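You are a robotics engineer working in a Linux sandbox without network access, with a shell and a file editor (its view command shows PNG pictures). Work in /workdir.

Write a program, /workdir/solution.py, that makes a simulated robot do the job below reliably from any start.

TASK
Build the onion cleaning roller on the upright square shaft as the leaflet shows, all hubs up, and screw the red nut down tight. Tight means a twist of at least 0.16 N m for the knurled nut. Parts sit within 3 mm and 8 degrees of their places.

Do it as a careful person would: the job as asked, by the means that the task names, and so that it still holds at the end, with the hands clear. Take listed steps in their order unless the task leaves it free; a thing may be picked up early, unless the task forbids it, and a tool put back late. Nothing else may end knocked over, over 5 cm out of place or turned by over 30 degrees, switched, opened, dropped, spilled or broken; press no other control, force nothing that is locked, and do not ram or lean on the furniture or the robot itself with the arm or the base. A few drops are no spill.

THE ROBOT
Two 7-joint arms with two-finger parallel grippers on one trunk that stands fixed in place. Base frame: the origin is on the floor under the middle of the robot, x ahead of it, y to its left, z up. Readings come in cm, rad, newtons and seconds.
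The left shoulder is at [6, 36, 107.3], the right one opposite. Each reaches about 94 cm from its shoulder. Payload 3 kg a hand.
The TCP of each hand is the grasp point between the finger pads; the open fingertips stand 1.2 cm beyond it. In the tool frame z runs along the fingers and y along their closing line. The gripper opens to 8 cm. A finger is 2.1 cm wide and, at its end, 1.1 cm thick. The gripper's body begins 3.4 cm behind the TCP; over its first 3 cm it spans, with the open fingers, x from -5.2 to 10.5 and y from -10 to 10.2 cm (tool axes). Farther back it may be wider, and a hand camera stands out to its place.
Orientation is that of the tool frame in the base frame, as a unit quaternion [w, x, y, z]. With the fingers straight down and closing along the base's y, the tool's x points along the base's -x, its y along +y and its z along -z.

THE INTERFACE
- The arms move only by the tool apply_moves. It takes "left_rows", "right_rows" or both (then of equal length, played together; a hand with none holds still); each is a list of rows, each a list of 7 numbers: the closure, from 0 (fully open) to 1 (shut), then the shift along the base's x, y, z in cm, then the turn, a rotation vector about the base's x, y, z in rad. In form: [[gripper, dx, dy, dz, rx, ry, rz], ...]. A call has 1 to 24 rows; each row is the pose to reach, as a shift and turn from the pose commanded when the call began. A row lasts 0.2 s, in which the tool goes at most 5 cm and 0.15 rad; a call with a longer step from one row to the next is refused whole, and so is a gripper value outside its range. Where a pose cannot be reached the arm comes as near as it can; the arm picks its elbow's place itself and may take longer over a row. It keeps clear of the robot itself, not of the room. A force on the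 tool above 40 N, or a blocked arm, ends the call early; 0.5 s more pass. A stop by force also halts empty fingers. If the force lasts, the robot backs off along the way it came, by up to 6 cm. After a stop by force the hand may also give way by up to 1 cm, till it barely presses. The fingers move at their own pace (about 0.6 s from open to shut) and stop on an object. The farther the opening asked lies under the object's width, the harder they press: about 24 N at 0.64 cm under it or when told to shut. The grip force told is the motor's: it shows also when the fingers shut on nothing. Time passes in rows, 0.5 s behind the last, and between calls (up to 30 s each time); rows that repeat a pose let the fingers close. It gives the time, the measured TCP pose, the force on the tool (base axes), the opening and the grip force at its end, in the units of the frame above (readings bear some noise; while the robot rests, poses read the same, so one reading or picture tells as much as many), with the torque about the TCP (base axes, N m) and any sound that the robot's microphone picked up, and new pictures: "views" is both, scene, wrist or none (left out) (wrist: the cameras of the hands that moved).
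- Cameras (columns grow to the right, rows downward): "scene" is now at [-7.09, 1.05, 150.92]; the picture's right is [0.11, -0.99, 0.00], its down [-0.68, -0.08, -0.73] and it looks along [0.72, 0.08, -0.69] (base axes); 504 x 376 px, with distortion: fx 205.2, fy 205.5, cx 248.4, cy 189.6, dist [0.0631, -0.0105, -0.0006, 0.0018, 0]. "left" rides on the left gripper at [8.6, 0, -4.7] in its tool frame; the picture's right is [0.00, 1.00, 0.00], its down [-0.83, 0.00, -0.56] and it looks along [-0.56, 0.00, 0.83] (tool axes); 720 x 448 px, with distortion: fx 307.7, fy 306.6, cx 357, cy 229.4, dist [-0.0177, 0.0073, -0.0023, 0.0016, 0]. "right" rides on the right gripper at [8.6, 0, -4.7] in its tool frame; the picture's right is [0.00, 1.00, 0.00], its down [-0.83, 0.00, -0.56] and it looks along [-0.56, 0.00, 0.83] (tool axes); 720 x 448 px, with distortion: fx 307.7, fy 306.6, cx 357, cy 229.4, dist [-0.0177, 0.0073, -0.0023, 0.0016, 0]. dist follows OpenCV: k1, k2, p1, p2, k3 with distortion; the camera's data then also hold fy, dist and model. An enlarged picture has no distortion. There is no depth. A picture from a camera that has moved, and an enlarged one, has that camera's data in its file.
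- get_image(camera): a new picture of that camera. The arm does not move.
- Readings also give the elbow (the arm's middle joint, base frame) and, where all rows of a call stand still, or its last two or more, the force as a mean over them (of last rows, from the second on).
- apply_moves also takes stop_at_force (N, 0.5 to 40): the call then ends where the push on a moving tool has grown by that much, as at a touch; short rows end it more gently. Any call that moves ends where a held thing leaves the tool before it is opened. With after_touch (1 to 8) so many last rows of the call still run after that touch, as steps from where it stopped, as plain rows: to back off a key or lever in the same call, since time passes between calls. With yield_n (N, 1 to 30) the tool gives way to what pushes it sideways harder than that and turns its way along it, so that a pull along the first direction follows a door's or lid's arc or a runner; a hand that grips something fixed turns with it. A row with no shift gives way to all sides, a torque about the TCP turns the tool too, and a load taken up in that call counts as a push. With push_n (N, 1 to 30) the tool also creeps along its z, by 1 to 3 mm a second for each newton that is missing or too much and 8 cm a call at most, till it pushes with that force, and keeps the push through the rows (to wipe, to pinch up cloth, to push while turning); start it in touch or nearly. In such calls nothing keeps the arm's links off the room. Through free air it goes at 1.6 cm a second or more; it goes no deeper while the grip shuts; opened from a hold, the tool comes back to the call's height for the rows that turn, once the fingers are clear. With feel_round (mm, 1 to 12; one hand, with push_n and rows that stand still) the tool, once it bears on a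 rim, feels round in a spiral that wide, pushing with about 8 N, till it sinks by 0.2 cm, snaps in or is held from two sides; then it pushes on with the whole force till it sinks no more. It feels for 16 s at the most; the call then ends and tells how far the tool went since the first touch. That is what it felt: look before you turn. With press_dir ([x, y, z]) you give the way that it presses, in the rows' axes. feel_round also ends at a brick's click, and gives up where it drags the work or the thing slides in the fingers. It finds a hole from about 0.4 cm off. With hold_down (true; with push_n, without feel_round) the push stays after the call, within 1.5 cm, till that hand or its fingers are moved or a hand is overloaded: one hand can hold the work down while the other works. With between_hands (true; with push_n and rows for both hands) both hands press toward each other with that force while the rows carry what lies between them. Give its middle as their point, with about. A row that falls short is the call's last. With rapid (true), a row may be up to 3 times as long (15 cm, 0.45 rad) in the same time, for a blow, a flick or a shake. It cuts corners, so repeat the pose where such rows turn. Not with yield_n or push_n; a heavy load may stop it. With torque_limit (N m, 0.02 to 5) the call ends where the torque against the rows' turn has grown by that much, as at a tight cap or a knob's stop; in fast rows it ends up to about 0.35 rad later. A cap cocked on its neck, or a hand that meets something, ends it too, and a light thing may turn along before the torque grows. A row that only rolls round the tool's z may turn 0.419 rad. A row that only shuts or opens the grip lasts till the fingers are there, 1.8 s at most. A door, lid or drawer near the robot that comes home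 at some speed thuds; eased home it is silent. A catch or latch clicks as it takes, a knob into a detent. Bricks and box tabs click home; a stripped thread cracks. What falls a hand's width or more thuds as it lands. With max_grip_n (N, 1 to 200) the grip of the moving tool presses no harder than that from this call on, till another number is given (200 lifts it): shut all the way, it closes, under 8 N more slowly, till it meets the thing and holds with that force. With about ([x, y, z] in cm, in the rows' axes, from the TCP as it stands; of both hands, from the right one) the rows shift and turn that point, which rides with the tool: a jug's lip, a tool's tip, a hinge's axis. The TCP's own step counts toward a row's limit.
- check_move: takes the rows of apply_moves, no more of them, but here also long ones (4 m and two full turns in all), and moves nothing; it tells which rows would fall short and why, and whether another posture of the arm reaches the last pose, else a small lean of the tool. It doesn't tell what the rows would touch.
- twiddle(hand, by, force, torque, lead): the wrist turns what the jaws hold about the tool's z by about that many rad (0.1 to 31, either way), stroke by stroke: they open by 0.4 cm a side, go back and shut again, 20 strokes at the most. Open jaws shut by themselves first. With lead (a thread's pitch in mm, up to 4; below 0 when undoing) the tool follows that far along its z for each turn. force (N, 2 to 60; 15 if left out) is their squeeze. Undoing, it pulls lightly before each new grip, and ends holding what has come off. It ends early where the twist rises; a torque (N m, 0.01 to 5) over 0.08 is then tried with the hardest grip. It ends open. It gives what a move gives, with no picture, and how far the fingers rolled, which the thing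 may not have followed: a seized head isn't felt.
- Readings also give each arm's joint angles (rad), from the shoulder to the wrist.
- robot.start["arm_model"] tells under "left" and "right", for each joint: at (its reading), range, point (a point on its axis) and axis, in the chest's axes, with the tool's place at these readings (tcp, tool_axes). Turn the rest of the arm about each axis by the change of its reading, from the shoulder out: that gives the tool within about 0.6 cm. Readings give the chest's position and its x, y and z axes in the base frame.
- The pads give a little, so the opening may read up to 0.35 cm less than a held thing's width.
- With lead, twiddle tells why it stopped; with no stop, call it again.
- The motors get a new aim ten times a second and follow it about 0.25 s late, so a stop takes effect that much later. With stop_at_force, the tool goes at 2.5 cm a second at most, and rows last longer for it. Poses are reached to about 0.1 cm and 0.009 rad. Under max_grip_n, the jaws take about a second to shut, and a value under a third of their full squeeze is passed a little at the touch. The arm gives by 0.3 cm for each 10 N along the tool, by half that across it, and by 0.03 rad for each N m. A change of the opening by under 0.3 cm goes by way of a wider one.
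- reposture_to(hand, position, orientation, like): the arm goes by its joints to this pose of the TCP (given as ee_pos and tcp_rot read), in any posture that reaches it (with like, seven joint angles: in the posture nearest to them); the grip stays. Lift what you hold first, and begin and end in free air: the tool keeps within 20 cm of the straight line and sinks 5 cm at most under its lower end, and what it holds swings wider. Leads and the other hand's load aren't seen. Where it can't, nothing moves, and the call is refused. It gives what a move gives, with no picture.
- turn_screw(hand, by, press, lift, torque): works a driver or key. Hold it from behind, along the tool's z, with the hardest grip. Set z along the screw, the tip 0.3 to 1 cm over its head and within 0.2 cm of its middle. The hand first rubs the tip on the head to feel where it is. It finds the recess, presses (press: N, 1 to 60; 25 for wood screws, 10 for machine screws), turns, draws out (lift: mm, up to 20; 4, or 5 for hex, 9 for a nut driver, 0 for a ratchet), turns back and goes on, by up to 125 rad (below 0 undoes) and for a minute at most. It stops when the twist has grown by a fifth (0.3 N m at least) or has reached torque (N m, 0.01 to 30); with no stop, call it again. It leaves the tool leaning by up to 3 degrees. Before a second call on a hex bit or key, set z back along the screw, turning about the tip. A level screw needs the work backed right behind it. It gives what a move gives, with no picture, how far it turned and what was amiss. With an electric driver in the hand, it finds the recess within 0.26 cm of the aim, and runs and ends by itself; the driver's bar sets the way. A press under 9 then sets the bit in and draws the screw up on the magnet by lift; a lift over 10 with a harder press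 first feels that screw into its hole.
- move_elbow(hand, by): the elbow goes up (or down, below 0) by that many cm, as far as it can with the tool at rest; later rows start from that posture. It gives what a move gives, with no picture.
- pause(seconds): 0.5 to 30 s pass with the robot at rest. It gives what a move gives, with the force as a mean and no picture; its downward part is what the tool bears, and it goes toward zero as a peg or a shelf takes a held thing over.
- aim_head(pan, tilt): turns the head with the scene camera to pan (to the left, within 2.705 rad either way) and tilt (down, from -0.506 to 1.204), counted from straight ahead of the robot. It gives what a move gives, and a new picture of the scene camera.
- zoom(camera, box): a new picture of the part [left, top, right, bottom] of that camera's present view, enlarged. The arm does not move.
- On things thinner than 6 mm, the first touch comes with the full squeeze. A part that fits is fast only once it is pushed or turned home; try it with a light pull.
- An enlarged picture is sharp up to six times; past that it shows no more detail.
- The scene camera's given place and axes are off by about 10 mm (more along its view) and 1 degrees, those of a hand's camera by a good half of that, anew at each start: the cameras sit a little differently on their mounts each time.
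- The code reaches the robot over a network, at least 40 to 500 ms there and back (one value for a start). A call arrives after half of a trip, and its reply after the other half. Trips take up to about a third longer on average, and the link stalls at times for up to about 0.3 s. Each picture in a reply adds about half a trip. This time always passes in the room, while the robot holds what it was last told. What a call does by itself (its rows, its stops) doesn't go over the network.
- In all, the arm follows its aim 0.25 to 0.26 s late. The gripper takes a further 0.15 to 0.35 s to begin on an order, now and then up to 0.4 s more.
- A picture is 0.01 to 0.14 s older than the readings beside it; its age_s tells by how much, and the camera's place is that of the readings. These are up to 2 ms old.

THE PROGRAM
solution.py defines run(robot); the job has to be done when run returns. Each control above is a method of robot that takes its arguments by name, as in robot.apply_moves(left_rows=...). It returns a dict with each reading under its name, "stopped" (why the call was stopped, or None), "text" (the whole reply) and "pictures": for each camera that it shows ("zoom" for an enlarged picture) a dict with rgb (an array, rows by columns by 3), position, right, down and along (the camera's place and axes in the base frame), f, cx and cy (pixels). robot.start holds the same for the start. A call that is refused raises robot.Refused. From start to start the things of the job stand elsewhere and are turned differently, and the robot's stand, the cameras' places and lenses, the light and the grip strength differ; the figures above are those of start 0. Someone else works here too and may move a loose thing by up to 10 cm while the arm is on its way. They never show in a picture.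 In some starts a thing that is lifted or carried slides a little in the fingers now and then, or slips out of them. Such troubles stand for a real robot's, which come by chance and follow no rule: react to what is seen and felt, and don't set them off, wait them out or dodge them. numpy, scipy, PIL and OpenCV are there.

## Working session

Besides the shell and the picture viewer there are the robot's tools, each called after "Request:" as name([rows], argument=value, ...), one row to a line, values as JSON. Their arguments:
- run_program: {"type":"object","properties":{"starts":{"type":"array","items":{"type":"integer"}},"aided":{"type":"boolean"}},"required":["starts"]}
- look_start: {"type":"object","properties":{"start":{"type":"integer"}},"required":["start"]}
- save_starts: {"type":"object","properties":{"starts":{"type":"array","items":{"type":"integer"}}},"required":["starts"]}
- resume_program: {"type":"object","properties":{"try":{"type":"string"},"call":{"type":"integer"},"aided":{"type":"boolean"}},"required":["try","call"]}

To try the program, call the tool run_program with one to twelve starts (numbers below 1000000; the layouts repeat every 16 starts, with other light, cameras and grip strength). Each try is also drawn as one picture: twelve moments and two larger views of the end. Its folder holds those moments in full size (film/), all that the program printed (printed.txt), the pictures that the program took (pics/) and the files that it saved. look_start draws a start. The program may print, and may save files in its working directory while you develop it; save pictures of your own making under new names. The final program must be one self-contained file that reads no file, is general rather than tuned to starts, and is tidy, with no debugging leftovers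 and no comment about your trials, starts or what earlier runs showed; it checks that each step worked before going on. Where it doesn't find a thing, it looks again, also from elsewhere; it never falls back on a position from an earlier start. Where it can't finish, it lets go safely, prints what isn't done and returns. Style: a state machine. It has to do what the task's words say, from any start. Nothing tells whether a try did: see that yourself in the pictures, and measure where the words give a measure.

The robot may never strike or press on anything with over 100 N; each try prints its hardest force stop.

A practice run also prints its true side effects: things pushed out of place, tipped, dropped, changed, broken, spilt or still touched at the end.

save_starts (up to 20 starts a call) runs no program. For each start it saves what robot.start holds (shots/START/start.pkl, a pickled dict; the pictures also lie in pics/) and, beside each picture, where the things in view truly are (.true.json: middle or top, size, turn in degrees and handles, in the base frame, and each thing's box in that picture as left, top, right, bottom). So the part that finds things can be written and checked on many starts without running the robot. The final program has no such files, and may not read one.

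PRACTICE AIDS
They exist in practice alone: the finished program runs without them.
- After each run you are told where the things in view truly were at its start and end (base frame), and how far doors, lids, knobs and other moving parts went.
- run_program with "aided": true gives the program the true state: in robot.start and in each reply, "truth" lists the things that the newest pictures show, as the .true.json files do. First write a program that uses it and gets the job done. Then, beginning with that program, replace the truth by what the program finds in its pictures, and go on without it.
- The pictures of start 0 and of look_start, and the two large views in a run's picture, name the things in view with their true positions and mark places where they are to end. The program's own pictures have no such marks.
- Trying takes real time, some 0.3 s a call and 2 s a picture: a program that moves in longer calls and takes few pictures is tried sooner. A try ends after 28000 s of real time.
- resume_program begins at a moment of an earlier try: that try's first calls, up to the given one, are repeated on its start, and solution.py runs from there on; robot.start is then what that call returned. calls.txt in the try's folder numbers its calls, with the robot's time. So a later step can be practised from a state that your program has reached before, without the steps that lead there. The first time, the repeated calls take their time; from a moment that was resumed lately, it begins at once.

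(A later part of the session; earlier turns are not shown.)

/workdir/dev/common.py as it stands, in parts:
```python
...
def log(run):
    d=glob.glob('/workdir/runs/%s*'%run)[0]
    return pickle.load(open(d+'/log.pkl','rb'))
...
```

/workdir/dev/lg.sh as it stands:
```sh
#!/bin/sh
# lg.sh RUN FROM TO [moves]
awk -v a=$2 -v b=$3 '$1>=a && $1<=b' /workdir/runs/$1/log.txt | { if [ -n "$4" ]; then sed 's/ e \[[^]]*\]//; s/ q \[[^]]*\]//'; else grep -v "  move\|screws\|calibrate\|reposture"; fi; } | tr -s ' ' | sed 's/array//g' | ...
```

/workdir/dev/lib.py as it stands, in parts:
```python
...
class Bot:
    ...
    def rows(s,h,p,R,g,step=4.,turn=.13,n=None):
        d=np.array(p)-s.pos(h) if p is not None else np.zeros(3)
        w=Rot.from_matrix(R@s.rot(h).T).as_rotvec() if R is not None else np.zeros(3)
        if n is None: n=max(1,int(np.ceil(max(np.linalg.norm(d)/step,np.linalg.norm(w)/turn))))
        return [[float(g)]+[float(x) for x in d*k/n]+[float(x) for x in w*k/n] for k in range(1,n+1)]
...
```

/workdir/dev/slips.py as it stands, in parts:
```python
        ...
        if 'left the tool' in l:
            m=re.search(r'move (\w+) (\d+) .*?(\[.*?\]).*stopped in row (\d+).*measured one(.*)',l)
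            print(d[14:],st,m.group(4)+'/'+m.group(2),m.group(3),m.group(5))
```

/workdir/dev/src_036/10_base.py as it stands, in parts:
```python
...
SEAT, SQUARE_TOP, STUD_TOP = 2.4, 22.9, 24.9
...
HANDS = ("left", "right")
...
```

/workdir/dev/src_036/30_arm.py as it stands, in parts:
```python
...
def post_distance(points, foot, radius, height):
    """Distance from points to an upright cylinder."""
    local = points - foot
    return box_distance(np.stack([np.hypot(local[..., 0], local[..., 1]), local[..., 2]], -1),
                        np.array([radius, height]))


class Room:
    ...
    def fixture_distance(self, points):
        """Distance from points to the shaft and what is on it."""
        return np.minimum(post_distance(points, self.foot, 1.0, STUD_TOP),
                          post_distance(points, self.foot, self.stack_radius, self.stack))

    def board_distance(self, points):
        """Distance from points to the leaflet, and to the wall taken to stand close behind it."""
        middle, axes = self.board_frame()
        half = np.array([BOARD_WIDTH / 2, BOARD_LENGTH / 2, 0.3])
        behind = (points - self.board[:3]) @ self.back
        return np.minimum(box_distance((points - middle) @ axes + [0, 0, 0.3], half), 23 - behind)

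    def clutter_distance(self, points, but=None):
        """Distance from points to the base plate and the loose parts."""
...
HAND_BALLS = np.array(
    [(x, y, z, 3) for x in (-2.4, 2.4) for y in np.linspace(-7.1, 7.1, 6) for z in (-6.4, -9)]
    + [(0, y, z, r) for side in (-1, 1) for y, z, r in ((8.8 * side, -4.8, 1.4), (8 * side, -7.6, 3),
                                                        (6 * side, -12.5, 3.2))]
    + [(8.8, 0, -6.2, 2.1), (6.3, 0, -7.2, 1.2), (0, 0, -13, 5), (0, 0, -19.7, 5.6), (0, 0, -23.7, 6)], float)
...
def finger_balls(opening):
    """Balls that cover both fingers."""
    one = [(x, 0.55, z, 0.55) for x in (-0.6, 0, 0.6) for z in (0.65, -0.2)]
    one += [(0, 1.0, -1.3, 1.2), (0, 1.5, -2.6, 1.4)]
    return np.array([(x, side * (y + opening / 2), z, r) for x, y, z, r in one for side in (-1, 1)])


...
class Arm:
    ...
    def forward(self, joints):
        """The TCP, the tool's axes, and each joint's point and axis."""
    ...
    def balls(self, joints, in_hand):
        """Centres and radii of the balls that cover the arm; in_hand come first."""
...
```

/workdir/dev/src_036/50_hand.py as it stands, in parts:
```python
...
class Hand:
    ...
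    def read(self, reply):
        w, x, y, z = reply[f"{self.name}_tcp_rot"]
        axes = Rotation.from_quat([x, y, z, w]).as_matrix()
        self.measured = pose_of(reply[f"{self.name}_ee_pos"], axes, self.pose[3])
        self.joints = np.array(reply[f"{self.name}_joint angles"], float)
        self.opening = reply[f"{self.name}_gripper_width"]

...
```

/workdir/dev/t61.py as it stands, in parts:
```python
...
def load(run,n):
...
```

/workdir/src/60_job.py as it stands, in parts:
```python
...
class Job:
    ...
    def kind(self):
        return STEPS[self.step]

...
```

```bash
cd /workdir && W=260 dev/lg.sh 039_start318 80 146 m | grep -v "parts" | sed 's/(right hand): the force on the tool//; s/; the commanded.*//' | grep -v "move right [0-9]* {}" ; awk '$1>=229 && $1<=252' runs/039_start318/log.txt | tr -s ' ' | cut -c1-230
```

```text
 80 180.8 fit white spacer place [ 63.94 -17.48 80.54] moved [-0.06 0.02 -0.34] turn [0. 0. 0.] score 0.58 1.0
 80 180.8 colour 1.0
 80 180.8 APPROACH 4 yellow star
 82 187.1 APPROACH 4 yellow star
 82 187.1 DRAG 4 yellow star
 82 187.1 plan 20 / 150 (1.5, ([86.09, -9.41, 99.29, 2.68, 0. , 0.6 ]))
 85 196.0 fit yellow star place [ 90.22 -11.44 73.98] moved [ 0.07 -0.01 0. ] turn [ 0. 0. 16.28] score 0.79 2.1
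 85 196.0 plan 3 / 5 (1.01, ([ 63.97, -17.34, 96.91, 1.8 , 0. , 0.45]))
 85 196.0 plan 0 / 4818 None
 85 196.0 plan 4 / 4 (1.3, ([ 63.96, -17.41, 96.83, 2.1 , 0. , 0.3 ]))
 85 196.0 plan 2 / 4818 (0.05, ([ 79.54, -11.64, 78.95, 3.28, 0.72, 0.5 ]))
 87 230.1 move right 20 {'stop_at_force': 6} [79.46, -11.61, 94.36] F [0.1, 0.2, 0.6] w 7.97 
 88 234.7 move right 20 {'stop_at_force': 6} [79.54, -11.61, 84.51] F [-0.3, 0.2, -0.4] w 7.97 
 89 237.2 move right 9 {'stop_at_force': 6} [79.56, -11.66, 80.49] F [-0.8, -1.2, -0.3] w 7.97 
 90 241.1 move right 17 {'stop_at_force': 6} [87.33, -13.08, 80.47] F [-0.5, 0.3, 0.3] w 7.97 
 91 243.2 move right 8 {'stop_at_force': 3} [87.47, -13.05, 79.39] F [0.9, -0.8, 2.4] w 7.97 
 92 248.4 move right 23 {'push_n': 4, 'press_dir': [0, 0, -1]} [79.52, -11.64, 78.81] F [0.2, 0.8, 0.6] w 7.97 
 93 252.3 plan 21 / 150 (1.5, ([77.84, -9.33, 99.29, 2.98, 0. , 0.6 ]))
 95 255.8 fit yellow star place [ 83.22 -10.4 73.98] moved [ 0.9 -0.35 0. ] turn [ 0. 0. -7.64] score 0.07 1.6
 95 255.8 fit yellow star place [ 83.78 -10.39 75.22] moved [ 1.46 -0.34 0.64] turn [ 2.98 -16.86 -23.62] score 0.11 1.7
 95 255.8 fit yellow star place [ 83.22 -10.54 75.78] moved [ 0.9 -0.49 0. ] turn [ 0. 0. 13.21] score 0.08 1.7
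 95 255.8 fit yellow star place [ 83.46 -10.61 76.69] moved [ 1.14 -0.56 0.31] turn [-3.19 -3.48 17.1 ] score 0.10 2.2
 95 255.8 APPROACH 4 yellow star
 98 273.7 APPROACH 4 yellow star
 98 273.7 DRAG 4 yellow star
 98 273.7 plan 20 / 150 (1.5, ([86.13, -9.4 , 99.29, 2.68, 0. , 0.6 ]))
 101 282.1 fit yellow star place [ 90.21 -11.42 73.98] moved [ 0.02 -0.01 0. ] turn [ 0. 0. 16.29] score 0.79 1.7
 101 282.1 plan 3 / 5 (1.03, ([ 63.97, -17.34, 96.91, 1.8 , 0. , 0.45]))
 101 282.1 plan 0 / 4818 None
 101 282.1 plan 4 / 4 (1.33, ([ 63.96, -17.41, 96.83, 2.1 , 0. , 0.3 ]))
 101 282.1 plan 2 / 4818 (0.05, ([ 79.54, -11.63, 78.95, 3.28, 0.72, 0.5 ]))
 103 313.7 move right 20 {'stop_at_force': 6} [79.6, -11.63, 94.44] F [-0.4, -0.1, -0.4] w 7.97 
 104 318.3 move right 20 {'stop_at_force': 6} [79.53, -11.58, 84.47] F [0.0, -0.6, 0.1] w 7.97 
 105 320.6 move right 9 {'stop_at_force': 6} [79.62, -11.63, 80.46] F [0.1, 0.2, 0.1] w 7.97 
 106 324.6 move right 17 {'stop_at_force': 6} [87.34, -13.07, 80.34] F [1.1, -0.2, 0.2] w 7.97 
 107 326.5 move right 7 {'stop_at_force': 3} [87.39, -13.09, 79.48] F [0.1, 1.0, -0.2] w 7.97 stopped in row 7  changed by as much as was asked
 108 327.6 move right 3 {'stop_at_force': 3} [87.4, -13.09, 79.46] F [0.3, -0.6, 0.5] w 7.97 stopped in row 3  changed by as much as was asked
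 109 328.7 move right 3 {'stop_at_force': 3} [87.41, -13.06, 79.46] F [0.4, -0.3, -0.4] w 7.97 stopped in row 2  changed by as much as was asked
 110 333.8 move right 23 {'push_n': 4, 'press_dir': [0, 0, -1]} [79.53, -11.7, 78.93] F [0.5, 0.4, 0.5] w 7.97 
 111 337.8 plan 21 / 150 (1.5, ([77.85, -9.38, 99.29, 2.98, 0. , 0.6 ]))
 113 341.1 fit yellow star place [ 83.16 -10.06 73.98] moved [0.84 0.05 0. ] turn [ 0. 0. -15.27] score 0.07 1.6
 113 341.1 fit yellow star place [ 83.74 -10.61 75.19] moved [ 1.42 -0.5 0.61] turn [ -3.39 -13.59 22.3 ] score 0.11 1.6
 113 341.1 fit yellow star place [ 83.23 -10.1 75.78] moved [0.9 0.01 0. ] turn [ 0. 0. -29.11] score 0.08 1.5
 113 341.1 fit yellow star place [ 83.47 -10.36 76.4 ] moved [ 1.15 -0.25 0.02] turn [ -0.43 -1.27 -33.67] score 0.10 1.6
 113 341.1 APPROACH 4 yellow star
 116 357.9 APPROACH 4 yellow star
 116 357.9 DRAG 4 yellow star
 116 357.9 plan 20 / 150 (1.5, ([85.99, -9.45, 99.29, 2.68, 0. , 0.6 ]))
 119 366.3 fit yellow star place [ 90.2 -11.44 73.98] moved [-0. 0.03 0. ] turn [ 0. 0. 16.16] score 0.79 1.8
 119 366.3 plan 3 / 5 (1.04, ([ 63.97, -17.34, 96.91, 1.8 , 0. , 0.45]))
 119 366.3 plan 0 / 4818 None
 119 366.3 plan 4 / 4 (1.34, ([ 63.96, -17.41, 96.83, 2.1 , 0. , 0.3 ]))
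 119 366.3 plan 2 / 4818 (0.05, ([ 79.46, -14.41, 78.95, 3.18, 0.72, 0.5 ]))
 121 396.5 move right 20 {'stop_at_force': 6} [79.44, -14.44, 94.36] F [-1.2, 0.5, -0.9] w 7.97 
 122 401.1 move right 20 {'stop_at_force': 6} [79.39, -14.42, 84.41] F [1.1, -0.3, -0.1] w 7.97 
 123 403.4 move right 9 {'stop_at_force': 6} [79.5, -14.4, 80.47] F [0.4, 0.8, 0.4] w 7.97 
 124 407.4 move right 17 {'stop_at_force': 6} [87.25, -15.83, 80.46] F [-0.6, -0.6, 0.3] w 7.97 
 125 409.6 move right 8 {'stop_at_force': 3} [87.34, -15.86, 79.48] F [-0.2, -0.1, -0.5] w 7.97 stopped in row 8  changed by as much as was asked
 126 410.8 move right 3 {'stop_at_force': 3} [87.37, -15.85, 79.47] F [-0.5, -0.1, 0.0] w 7.97 stopped in row 3  changed by as much as was asked
 127 411.9 move right 3 {'stop_at_force': 3} [87.39, -15.84, 79.47] F [-0.4, -0.9, -0.1] w 7.97 stopped in row 3  changed by as much as was asked
 128 417.0 move right 23 {'push_n': 4, 'press_dir': [0, 0, -1]} [79.52, -14.43, 79.38] F [1.6, -0.8, 4.8] w 7.97 
 129 421.0 plan 21 / 150 (1.5, ([78. , -8.91, 99.29, 2.88, 0. , 0.6 ]))
 131 424.8 fit yellow star place [ 83.26 -10.09 73.98] moved [ 0.89 -0. 0. ] turn [ 0. 0. -16.43] score 0.07 1.8
 131 424.8 fit yellow star place [ 83.81 -10.39 75.19] moved [ 1.44 -0.31 0.62] turn [ -2.64 -15.08 20.76] score 0.11 1.8
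 131 424.8 fit yellow star place [ 83.28 -10.09 75.78] moved [ 0.9 -0.01 0. ] turn [ 0. 0. 16.68] score 0.08 1.7
 131 424.8 fit yellow star place [ 83.56 -10.42 76.98] moved [ 1.19 -0.34 0.6 ] turn [-2.22 -0.53 13.24] score 0.10 2.0
 131 424.8 APPROACH 4 yellow star
 134 442.6 APPROACH 4 yellow star
 134 442.6 DRAG 4 yellow star
 134 442.6 plan 20 / 150 (1.5, ([86.04, -9.43, 99.29, 2.68, 0. , 0.6 ]))
 137 451.6 fit yellow star place [ 90.21 -11.4 73.98] moved [-0.04 0.04 0. ] turn [ 0. 0. 16.15] score 0.78 1.6
 137 451.6 plan 3 / 5 (1.05, ([ 63.97, -17.34, 96.91, 1.8 , 0. , 0.45]))
 137 451.6 plan 0 / 4818 None
 137 451.6 plan 4 / 4 (1.34, ([ 63.96, -17.41, 96.83, 2.1 , 0. , 0.3 ]))
 137 451.6 plan 3 / 4818 (0.02, ([ 80.2 , -11.4 , 78.93, 3.48, 0.72, 0.4 ]))
 139 482.1 move right 20 {'stop_at_force': 6} [80.22, -11.44, 94.41] F [0.5, -0.7, 0.0] w 7.97 
 140 486.7 move right 20 {'stop_at_force': 6} [80.18, -11.38, 84.39] F [-0.5, -0.5, 0.7] w 7.97 
 141 489.1 move right 9 {'stop_at_force': 6} [80.17, -11.4, 80.37] F [0.7, -0.5, 0.2] w 7.97 
 142 493.2 move right 18 {'stop_at_force': 6} [88.05, -12.85, 80.41] F [0.5, 0.4, 0.2] w 7.97 
 143 495.2 move right 7 {'stop_at_force': 3} [88.13, -12.82, 79.26] F [0.4, -0.4, 2.5] w 7.96 
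 144 500.3 move right 23 {'push_n': 4, 'press_dir': [0, 0, -1]} [80.26, -11.45, 79.27] F [1.2, 0.0, 2.8] w 7.96 
 145 504.3 plan 21 / 150 (1.5, ([ 77.86, -10.25, 99.29, 3.18, 0. , 0.6 ]))
 229 726.3 move right 5 {} [87.78, -32.13, 99.31] e [-0.07 -0.17 -0.22 -0.27 0.12 0.21] F [-0.5, -0.3, -0.3] w 7.96 q [ 0.21 0.88 -0.1 1.04 -0.56 1.04 -1.72] 
 230 726.3 parts [('yellow', 90.2, -36.2, 0.93)] 0.3
 230 726.3 fit yellow star place [ 90.18 -36.09 73.98] moved [-0.02 0.08 0. ] turn [0. 0. 3.56] score 0.82 1.9
 230 726.3 plan 4 / 5 (1.21, array([ 64. , -17.5 , 96.58, 2.05, 0. , 0. ]))
 230 726.3 plan 1 / 4818 (0.0, array([ 81.5 , -27.88, 76.83, 3.61, 0. , 0.4 ]))
 231 738.4 move right 19 {} [81.51, -27.86, 104.38] e [ 0. -0.16 -0.23 -0.05 -0.29 0.2 ] F [-0.2, 0.4, 0.6] w 7.96 q [-0.34 0.56 0.52 1.55 -0.18 0.72 -3.44] 
 232 743.0 move right 20 {'stop_at_force': 6} [81.45, -27.85, 94.61] e [-0.06 -0.15 -0.18 -0.05 -0.29 0.2 ] F [0.1, -0.1, -0.1] w 7.96 q [-0.32 0.68 0.48 1.62 -0.24 0.54 -3.41] 
 233 747.5 move right 20 {'stop_at_force': 6} [81.56, -27.83, 84.82] e [ 0.05 -0.12 -0.13 -0.05 -0.3 0.19] F [-0.3, 0.9, -0.3] w 7.96 q [-0.27 0.85 0.41 1.6 -0.31 0.39 -3.39] 
 234 749.4 move right 14 {'stop_at_force': 6} [81.48, -27.92, 82.27] e [0. 0. 0. 0. 0. 0.] F [-1.1, -0.2, 0.3] w 7.96 q [-0.26 0.9 0.39 1.59 -0.32 0.35 -3.39] stopped in row 7 (right hand): the arm was blocked; the commanded pose 
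 235 753.3 move right 17 {} [81.52, -27.81, 104.37] e [ 0.02 0.07 -0.01 -0. -0.09 -0.08] F [-0.9, -0.1, -0.1] w 7.96 q [-0.38 0.57 0.57 1.55 -0.22 0.72 -3.42] 
 235 753.3 plan 21 / 150 (0.66, array([ 85.71, -36.86, 99.29, 3.31, 0. , 0.6 ]))
 236 756.1 move right 10 {} [85.71, -36.97, 99.53] e [ 0.01 -0.08 0.24 -0.06 0.12 0.04] F [-0.4, 1.7, 0.6] w 7.96 q [-0.36 0.67 0.4 1.58 -0.24 0.36 -3.22] 
 237 756.1 parts [('yellow', 90.2, -36.1, 0.93)] 0.3
 237 756.1 fit yellow star place [ 90.17 -36.01 73.98] moved [-0. 0.07 0. ] turn [0. 0. 3.41] score 0.80 1.8
 237 756.1 APPROACH 8 yellow star
 238 763.6 move right 20 {} [67.71, -36.39, 111.32] e [ 0.01 -0.02 -0.01 -0.04 0.18 -0.17] F [0.6, 0.7, -0.2] w 7.96 q [ 0.07 0.23 -0. 1.66 -0.25 1.33 -1.24] 
 239 767.1 move right 15 {} [54.94, -36.06, 116.43] e [-0.05 -0.06 0.11 0.07 -0.1 0.18] F [0.6, 0.5, 0.4] w 7.96 q [ 0.03 -0.23 -0.03 2.08 -0.01 1.29 -0.01] 
 240 768.9 move right 6 {} [43.91, -36.1, 116.34] e [-0.09 -0.11 0.03 0.07 -0.13 0.23] F [1.4, -0.6, 0.5] w 7.96 q [ 0.06 -0.57 -0.05 2.39 -0.03 1.32 0.01] 
 240 768.9 APPROACH 8 yellow star
 240 768.9 DRAG 8 yellow star
 240 768.9 plan 24 / 150 (1.5, array([ 87.83, -32.13, 99.29, 2.11, 0. , 0.6 ]))
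 241 774.8 move right 20 {} [85.8, -32.47, 104.91] e [ 0.04 -0.19 0.02 -0.06 0.28 -0.02] F [1.0, -0.6, -0.3] w 7.96 q [ 0.17 0.8 -0.02 1.02 -0.57 1.21 -1.68] 
 242 776.8 move right 7 {} [88.04, -32.08, 99.17] e [ 0.19 -0.01 -0.06 0.07 0.07 -0.23] F [0.2, 1.2, -0.5] w 7.96 q [ 0.16 0.9 -0.02 1.01 -0.61 1.07 -1.7 ] 
 243 776.8 parts [('yellow', 90.2, -36.0, 0.93)] 0.3
 243 776.8 fit yellow star place [ 90.18 -36.06 73.98] moved [ 0.01 -0.04 0. ] turn [0. 0. 3.64] score 0.82 2.6
 243 776.8 plan 4 / 5 (1.2, array([ 64. , -17.5 , 96.58, 2.05, 0. , 0. ]))
 243 776.8 plan 1 / 4818 (0.13, array([ 81.51, -27.84, 76.83, 3.61, 0. , 0.4 ]))
 244 790.9 move right 19 {} [81.55, -27.81, 104.43] e [ 0.05 -0.02 0.09 -0.07 -0.21 -0.2 ] F [0.4, 0.8, -0.1] w 7.96 q [-0.42 0.59 0.63 1.55 -0.27 0.73 -3.38] 
 245 795.5 move right 20 {'stop_at_force': 6} [81.48, -27.72, 94.58] e [-0.01 0.07 0.08 -0.07 -0.22 -0.21] F [-0.3, -0.2, -0.5] w 7.96 q [-0.38 0.71 0.56 1.62 -0.35 0.55 -3.35] 
 246 800.0 move right 20 {'stop_at_force': 6} [81.47, -27.7, 84.69] e [-0.02 0.11 0.02 -0.06 -0.24 -0.23] F [0.4, 0.9, -0.1] w 7.96 q [-0.31 0.87 0.46 1.6 -0.39 0.39 -3.33] 
 247 803.4 move right 14 {'stop_at_force': 6} [81.45, -27.79, 78.35] e [-0.05 0.04 0.07 -0.05 -0.28 -0.27] F [0.0, 0.4, 0.2] w 7.96 q [-0.27 0.99 0.41 1.54 -0.43 0.32 -3.32] 
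 248 807.5 move right 18 {'stop_at_force': 6} [88.46, -31.89, 78.32] e [ 0.02 -0.06 0.04 -0.05 -0.21 0.2 ] F [-0.2, 0.1, 0.3] w 7.96 q [-0.27 1.22 0.47 1.1 -0.39 0.56 -3.49] 
 249 809.5 move right 7 {'stop_at_force': 3} [88.41, -31.85, 77.1] e [-0.03 -0.03 0.02 -0.04 -0.22 0.24] F [-0.2, 0.7, 0.1] w 7.96 q [-0.27 1.25 0.47 1.08 -0.4 0.55 -3.49] 
 250 814.6 move right 23 {'push_n': 4, 'press_dir': [0, 0, -1]} [81.66, -27.83, 76.97] e [ 0.16 -0. -0.11 -0.45 -0.44 0.14] F [0.4, -1.6, 5.1] w 7.97 q [-0.27 1.03 0.41 1.51 -0.46 0.32 -3.31] 
 251 819.0 move right 19 {} [81.38, -27.81, 104.26] e [ 0.03 0.03 -0.23 -0.19 0.02 -0.09] F [-0.1, -0.1, 0.2] w 7.97 q [-0.44 0.6 0.65 1.55 -0.28 0.74 -3.38] 
 251 819.0 plan 50 / 150 (0.9, array([ 78.93, -32.81, 99.29, 3.31, 0. , 0.6 ]))
 252 822.2 move right 12 {} [78.85, -32.88, 99.15] e [ 0.01 -0.05 -0.31 -0.03 0.09 -0. ] F [0.6, -0.8, -0.4] w 7.97 q [-0.43 0.49 0.48 1.89 -0.38 0.23 -3.04] 
```

```bash
cd /workdir/dev && cat > t63.py <<'E'
from t61 import *
job=load('039_start318',237); room=job.room; hand=job.hand; arm=hand.arm
print(arm.limits.T, room.board, room.stack, [(p.kind.name,p.place[:2]) for p in room.parts])
f=finger_balls(8)
for q in ([-0.26,0.9,0.39,1.59,-0.32,0.35,-3.39],[-0.27,0.99,0.41,1.54,-0.43,0.32,-3.32],[-0.31,0.87,0.46,1.6,-0.39,0.39,-3.33]):
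    J=np.array([q]); c,r=arm.balls(J,f); c=c[0]
    for name,d in (('board',room.board_distance(c)),('fix',room.fixture_distance(c)),('clutter',room.clutter_distance(c)),('table',c[:,2]-74)):
        d=d-r; i=d.argmin(); print(name,round(d[i],2),i-len(f),c[i],end=' | ')
    print(arm.forward(J)[2][0][3:5])
print(len(HAND_BALLS))
E
python3 t63.py; grep -l "was blocked" ../runs/*/log.txt | while read f; do echo $f; grep "was blocked" $f | tr -s ' ' | sed 's/ e \[[^]]*\]//' | cut -c1-190; done | tail -30; ls ../runs/039_start318/film; grep -n "^23[0-9] " ../runs/039_start318/calls.txt
```

```text
[[-2.86 -1.73 -2.86  0.1  -2.86 -0.58 -3.65]
 [ 2.86  1.73  2.86  3.04  2.86  3.12  2.08]] [ 65.5  -37.25  73.98   4.62] 13.600000000000001 [('yellow star', array([ 90.17, -36.01])), ('ball bearing', array([ 44.04, -17.83])), ('end flange', array([ 44.37, -27.18])), ('drive pulley', array([ 33.84, -38.59])), ('knurled nut', array([ 35.94, -25.81])), ('blue star', array([ 91.96, -25.33])), ('white spacer', array([ 37.33, -17.66])), ('white spacer', array([ 31.7 , -10.89]))]
board 4.98 10 [ 80.38 -36.88  86.94] | fix 0.88 37 [ 64.21 -25.37  98.49] | clutter 5.95 -15 [ 83.17 -32.65  81.14] | table 6.55 -16 [ 79.08 -24.52  81.1 ] | [[ 35.32 -40.56 120.97]
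 [ 66.19 -33.6   97.71]]
board 3.92 10 [ 80.59 -36.22  83.64] | fix 0.97 37 [ 63.96 -25.46  94.81] | clutter 3.58 -7 [ 84.4  -31.48  78.33] | table 3.26 -16 [ 79.32 -23.85  77.81] | [[ 36.34 -41.   118.32]
 [ 66.48 -33.56  94.26]]
board 6.78 45 [ 34.66 -46.99 120.  ] | fix 1.13 37 [ 63.92 -25.35 100.83] | clutter 8.3 -15 [ 83.22 -31.94  83.69] | table 9.14 -15 [ 83.22 -31.94  83.69] | [[ 34.66 -41.35 122.03]
 [ 66.33 -33.47 100.18]]
35
../runs/016_start14/log.txt
 246 810.4 move right 22 {} [88.08, -31.71, 92.2] F [-0.4, 0.4, -0.1] w 4.57 q [ 0.09 0.88 0.05 1.26 -0.99 0.74 -1.57] stopped in row 18 (right hand): the arm was blocked; the commanded pose
../runs/027_start3/log.txt
 276 687.2 move left 7 {'stop_at_force': 6} [86.27, 12.78, 77.37] F [-0.8, 0.2, 0.4] w 4.57 q [ 0.02 1.33 0.48 0.87 -0.5 0.74 -3.29] stopped in row 6 (left hand): the arm was blocked (forear
../runs/033_start158/log.txt
 308 1057.7 move right 19 {} [80.68, -27.99, 78.13] F [-0.5, 0.1, -1.0] w 7.98 q [-0.31 1.04 0.51 1.41 -0.54 0.65 -3.33] stopped in row 4 (right hand): the arm was blocked; the commanded pos
../runs/039_start318/log.txt
 234 749.4 move right 14 {'stop_at_force': 6} [81.48, -27.92, 82.27] F [-1.1, -0.2, 0.3] w 7.96 q [-0.26 0.9 0.39 1.59 -0.32 0.35 -3.39] stopped in row 7 (right hand): the arm was blocked; t
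00_0s.png
01_34s.png
02_84s.png
03_114s.png
04_148s.png
05_241s.png
06_327s.png
07_504s.png
08_624s.png
09_791s.png
10_1150s.png
11_1261s.png
230:230 726.4 s get_image
231:231 738.4 s apply_moves
232:232 743.0 s apply_moves
233:233 747.5 s apply_moves
234:234 749.4 s apply_moves
235:235 753.3 s apply_moves
236:236 756.1 s apply_moves
237:237 756.1 s get_image
238:238 763.6 s apply_moves
239:239 767.1 s apply_moves
```

```bash
cd /workdir && cat > dev/t64.py <<'E'
import glob,re
import numpy as np
for f in sorted(glob.glob('/workdir/runs/0[23]*/log.txt')):
    L=open(f).read().split('\n'); foot=None
    for i,l in enumerate(L):
        m=re.search(r'calibrate \(array\(\[.*?\]\), array\(\[(.*?)\]\)',l)
        if m: foot=float(m.group(1).split(',')[2])-1.25
        if 'SET_NUT' in l and foot:
            j=i
            while 'fit knurled' not in L[j]: j-=1
            nz=float(re.search(r'place \[(.*?)\]',L[j]).group(1).split()[2]); mv=float(re.search(r'moved \[(.*?)\]',L[j]).group(1).split()[2])
            while ' move ' not in L[j]: j-=1
            z=lambda s:float(re.search(r'\} \[(.*?)\]',s).group(1).split(',')[2])
            off=nz-z(L[j])-foot; out=[]
            k=i+2
            while ' move ' in L[k] and '{}' not in L[k]:
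                out.append('%.2f %s'%(z(L[k])+off,'FEEL '+L[k].split('hand):')[-1][:50] if 'feel' in L[k] else '')); k+=1
            while not re.search(r'[A-Z]{4}',L[k]) and k<len(L)-1: k+=1
            print(f.split('/')[-2],'mv %.2f'%mv,' -> '.join(out),L[k].split()[2] if L[k] else '')
E
python3 dev/t64.py
```

```text
020_start32 mv -0.49 24.09  TIGHTEN
020_start33 mv 0.21 24.77  -> 24.12 FEEL  it sank and bears again, or is held from two side TIGHTEN
020_start34 mv 0.13 24.06  TIGHTEN
020_start36 mv 0.17 24.67  -> 24.07 FEEL  it sank and bears again, or is held from two side TIGHTEN
020_start47 mv 0.54 25.06  -> 24.37 FEEL  it sank and bears again, or is held from two side TIGHTEN
020_start63 mv 0.22 24.73  -> 24.02 FEEL  it sank and bears again, or is held from two side TIGHTEN
020_start78 mv 0.39 24.93  -> 24.33 FEEL  it sank and bears again, or is held from two side TIGHTEN
025_start14 mv 0.27 24.19  TIGHTEN
025_start40 mv 0.11 24.05  TIGHTEN
025_start41 mv 0.14 24.76  -> 24.10 FEEL  it sank and bears again, or is held from two side TIGHTEN
025_start43 mv 0.20 24.13  TIGHTEN
025_start44 mv 0.13 24.08  TIGHTEN
025_start47 mv 0.41 24.88  -> 24.29 FEEL  it sank and bears again, or is held from two side TIGHTEN
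025_start52 mv 0.22 24.64  -> 24.12 FEEL  it sank and bears again, or is held from two side TIGHTEN
026_start100 mv 0.15 24.17  TIGHTEN
026_start101 mv 0.21 24.64  -> 24.14 FEEL  it sank and bears again, or is held from two side TIGHTEN
026_start102 mv 0.14 24.38  TIGHTEN
026_start103 mv 0.16 24.12  TIGHTEN
026_start105 mv 0.18 24.11  TIGHTEN
026_start106 mv 0.20 24.71  -> 24.09 FEEL  it sank and bears again, or is held from two side TIGHTEN
026_start107 mv 0.18 24.06  TIGHTEN
026_start108 mv 0.12 24.74  -> 24.08 FEEL  it sank and bears again, or is held from two side TIGHTEN
026_start109 mv 0.08 24.61  -> 24.03 FEEL  it sank and bears again, or is held from two side TIGHTEN
026_start110 mv 0.23 24.74  -> 24.13 FEEL  it sank and bears again, or is held from two side TIGHTEN
032_start112 mv 0.11 24.67  -> 24.16 FEEL  it sank and bears again, or is held from two side TIGHTEN
032_start113 mv 0.16 24.12  TIGHTEN
032_start114 mv 0.14 24.62  -> 24.03 FEEL  it sank and bears again, or is held from two side TIGHTEN
032_start115 mv 0.14 24.57  -> 24.02 FEEL  it sank and bears again, or is held from two side TIGHTEN
032_start116 mv 0.16 24.74  -> 24.07 FEEL  it sank and bears again, or is held from two side TIGHTEN
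032_start117 mv 0.21 24.80  -> 24.18 FEEL  it sank and bears again, or is held from two side TIGHTEN
032_start118 mv 0.16 24.08  TIGHTEN
032_start119 mv 0.14 24.09  TIGHTEN
032_start120 mv 0.10 24.65  -> 23.99 FEEL  it sank and bears again, or is held from two side TIGHTEN
032_start121 mv 0.17 24.13  TIGHTEN
032_start126 mv 0.27 24.68  -> 24.16 FEEL  it sank and bears again, or is held from two side TIGHTEN
032_start127 mv 0.24 24.75  -> 24.13 FEEL  it sank and bears again, or is held from two side TIGHTEN
033_start122 mv 0.20 24.13  TIGHTEN
033_start123 mv 0.16 24.07  TIGHTEN
033_start124 mv 0.10 24.72  -> 24.07 FEEL  it sank and bears again, or is held from two side TIGHTEN
033_start125 mv 0.20 24.66  -> 23.99 FEEL  it sank and bears again, or is held from two side TIGHTEN
033_start142 mv 0.43 24.88  -> 24.32 FEEL  it sank and bears again, or is held from two side TIGHTEN
033_start174 mv 0.42 24.90  -> 24.33 FEEL  it sank and bears again, or is held from two side TIGHTEN
033_start190 mv 0.38 24.97  -> 24.31 FEEL  it sank and bears again, or is held from two side TIGHTEN
035_start0 mv 0.15 24.13  TIGHTEN
035_start1 mv 0.17 24.61  -> 24.01 FEEL  414 1106.3    move right 5 {'push_n': 6, 'press_d TIGHTEN
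035_start12 mv 0.14 24.49  -> 24.08 FEEL  it sank and bears again, or is held from two side TIGHTEN
035_start15 mv 0.47 25.08  -> 24.47 FEEL  it sank and bears again, or is held from two side TIGHTEN
035_start5 mv 0.13 24.65  -> 24.08 FEEL  it sank and bears again, or is held from two side TIGHTEN
038_start222 mv 0.33 24.74  -> 24.21 FEEL  it sank and bears again, or is held from two side TIGHTEN
038_start238 mv 0.32 24.84  -> 24.22 FEEL  it sank and bears again, or is held from two side TIGHTEN
039_start238 mv 0.40 24.38  TIGHTEN
039_start254 mv 0.36 24.31  TIGHTEN
039_start270 mv 0.61 25.08  -> 24.49 FEEL  it sank and bears again, or is held from two side CARRY
039_start270 mv -0.02 25.09  -> 24.45 FEEL  it sank and bears again, or is held from two side CARRY
039_start270 mv 0.25 24.54  -> 24.53 FEEL  it sank and bears again, or is held from two side CARRY
039_start270 mv 0.20 25.03  -> 24.46 FEEL  it sank and bears again, or is held from two side CARRY
039_start270 mv 0.12 25.17  -> 24.54 FEEL  it sank and bears again, or is held from two side CARRY
039_start270 mv 0.10 25.15  -> 24.48 FEEL  it sank and bears again, or is held from two side CARRY
039_start270 mv 0.11 25.15  -> 24.48 FEEL  it sank and bears again, or is held from two side CARRY
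039_start286 mv 0.34 24.91  -> 24.27 FEEL  it sank and bears again, or is held from two side TIGHTEN
039_start302 mv 0.36 24.29  TIGHTEN
039_start318 mv 0.32 24.79  -> 24.20 FEEL  it sank and bears again, or is held from two side TIGHTEN
```

```bash
cd /workdir && grep -h "was blocked" runs/*/log.txt | sed 's/.*stopped in//' ; awk '$1>=306 && $1<=309' runs/033_start158/log.txt | tr -s ' ' | cut -c1-250; cd dev; cat > t63.py <<'E'
from t61 import *
import re
for run in sorted(glob.glob('/workdir/runs/03[2-9]*/log.txt')):
    name=run.split('/')[-2]
    try: ck=pickle.load(open(run.replace('log.txt','ck.pkl'),'rb')); job=load(name,max(ck))
    except Exception as e: continue
    room=job.room; f=finger_balls(4); rows=[]
    for l in open(run):
        m=re.search(r'move (\w+).* q \[(.*?)\](.*)',l)
        if m:
            arm=job.hands[HANDS.index(m.group(1))].arm; J=np.array([[float(x) for x in m.group(2).split()]])
            c,r=arm.balls(J,f); c=c[0,len(f)+35:]; r=r[len(f)+35:]
            d=post_distance(c,room.foot,1.0,STUD_TOP)-r; i=d.argmin()
            if d[i]<1.6 or 'blocked' in l: rows.append('%s:%.2f b%d z%.1f%s'%(l.split()[0],d[i],i,c[i,2]-room.table,' BLOCKED' if 'blocked' in l else ''))
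    if rows: print(name,rows)
E
python3 t63.py
```

```text
 row 18 (right hand): the arm was blocked; the commanded pose is now the measured one 
 row 6 (left hand): the arm was blocked (forearm on something outside); the commanded pose is now the measured one 
 row 4 (right hand): the arm was blocked; the commanded pose is now the measured one 
 row 7 (right hand): the arm was blocked; the commanded pose is now the measured one 
 306 1051.1 move right 7 {'stop_at_force': 4} [87.69, -31.89, 76.8] e [ 0.03 0.13 0. -0.11 0.04 -0. ] F [0.0, 0.7, 0.9] w 7.99 q [-0.21 1.33 0.5 0.85 -0.48 0.88 -3.5 ] stopped in row 6 (right hand): the force on the tool changed by as much as was ask
 307 1056.3 move right 23 {'push_n': 4, 'press_dir': [0, 0, -1]} [80.8, -28.22, 76.74] e [ 0.08 -0.18 -0.06 -0.45 -0.4 -0.2 ] F [1.8, 0.6, 4.2] w 7.99 q [-0.29 1.06 0.48 1.41 -0.55 0.62 -3.31] 
 308 1057.7 move right 19 {} [80.68, -27.99, 78.13] e [0. 0. 0. 0. 0. 0.] F [-0.5, 0.1, -1.0] w 7.98 q [-0.31 1.04 0.51 1.41 -0.54 0.65 -3.33] stopped in row 4 (right hand): the arm was blocked; the commanded pose is now the measured one 
 308 1057.7 plan 22 / 150 (0.67, array([ 85.03, -34.64, 99.28, 3.38, 0. , 0.6 ]))
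 309 1062.7 move right 20 {} [85.04, -34.62, 99.34] e [0.01 0.02 0.06 0.28 0.09 0.03] F [0.0, 0.2, -0.3] w 7.98 q [-0.49 0.7 0.58 1.6 -0.43 0.37 -3.15] 
032_start117 ['55:1.43 b2 z22.7', '56:0.95 b2 z20.8', '57:0.95 b2 z20.8', '58:0.95 b2 z20.8']
032_start126 ['187:1.56 b4 z29.2', '188:1.56 b4 z29.2', '292:0.92 b2 z22.3', '295:0.76 b2 z21.2', '301:1.38 b3 z25.5']
032_start127 ['46:1.57 b0 z24.6', '47:1.12 b0 z22.1', '48:1.12 b0 z22.1', '76:1.55 b2 z20.9', '77:1.55 b2 z20.9']
033_start123 ['55:1.02 b2 z19.6', '56:1.02 b2 z19.6']
033_start125 ['54:1.27 b2 z20.4', '55:1.39 b2 z20.5']
033_start142 ['56:1.43 b0 z26.5', '57:1.12 b0 z24.2', '58:1.12 b0 z24.2']
033_start158 ['190:0.41 b0 z25.7', '191:0.83 b0 z19.6', '194:0.73 b0 z18.4', '200:1.55 b0 z24.3', '304:1.48 b2 z22.4', '307:1.01 b2 z21.3', '308:1.19 b2 z23.2 BLOCKED', '314:1.46 b3 z26.0', '315:1.33 b4 z25.3', '316:1.33 b4 z25.3']
033_start174 ['90:1.43 b1 z17.6']
033_start190 ['53:1.32 b4 z30.6']
035_start12 ['193:1.47 b2 z25.2', '194:1.47 b2 z25.2']
038_start222 ['52:1.13 b0 z26.1', '53:0.65 b0 z24.1', '54:0.51 b0 z23.7', '55:1.37 b0 z27.1', '97:0.57 b0 z26.4', '98:0.97 b0 z21.0', '101:0.61 b0 z19.0', '105:1.18 b0 z27.6', '110:1.56 b0 z23.7', '211:0.93 b2 z22.3', '214:0.84 b2 z21.7']
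038_start238 ['54:0.99 b0 z26.4', '55:0.72 b0 z23.7', '56:0.72 b0 z23.7', '57:1.48 b0 z27.5', '87:1.21 b0 z26.1', '88:0.97 b0 z19.3', '91:1.02 b0 z18.5', '100:1.46 b0 z25.5', '220:1.49 b4 z21.7', '233:1.26 b2 z21.9', '236:1.30 b2 z21.1', '244:1.58 b4 z25.1', '245:1.58 b4 z25.1']
039_start238 ['54:0.72 b0 z25.8', '55:0.62 b0 z23.8', '56:0.62 b0 z23.8', '57:1.59 b0 z27.5', '87:0.84 b0 z26.1', '88:0.81 b0 z19.5', '91:1.03 b0 z18.5', '100:1.55 b0 z25.2', '127:1.54 b4 z29.4', '128:1.54 b4 z29.4', '204:1.55 b3 z23.8', '207:1.35 b3 z24.7']
039_start254 ['56:1.17 b0 z22.6', '57:1.58 b0 z23.0', '91:1.53 b0 z27.3', '92:1.51 b0 z23.4', '95:1.36 b0 z22.1']
039_start270 ['56:1.37 b4 z30.6', '57:1.37 b4 z30.6', '89:1.60 b0 z27.3', '90:1.16 b0 z23.7', '93:1.42 b0 z22.4', '191:1.44 b3 z23.8', '203:1.05 b2 z28.0', '204:0.88 b2 z20.5', '209:0.90 b2 z19.6']
039_start286 ['90:1.48 b0 z27.2', '91:0.93 b0 z23.4', '94:0.88 b0 z22.4', '183:1.55 b3 z23.7', '195:0.64 b2 z27.6', '196:0.68 b2 z20.6', '199:1.12 b2 z19.0']
039_start302 ['87:0.63 b0 z26.2', '88:0.43 b0 z20.3', '91:0.43 b0 z18.9']
039_start318 ['53:1.16 b1 z26.4', '54:0.72 b1 z24.3', '55:0.72 b1 z24.3', '89:1.54 b0 z23.0', '122:0.80 b0 z27.1', '123:0.76 b0 z23.7', '128:-0.02 b0 z22.1', '140:0.76 b0 z26.8', '141:0.71 b0 z23.0', '144:0.63 b0 z22.4', '233:1.05 b2 z27.4', '234:0.88 b2 z24.5 BLOCKED', '246:1.13 b2 z26.9', '247:0.97 b2 z20.8', '250:1.18 b2 z19.3']
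```

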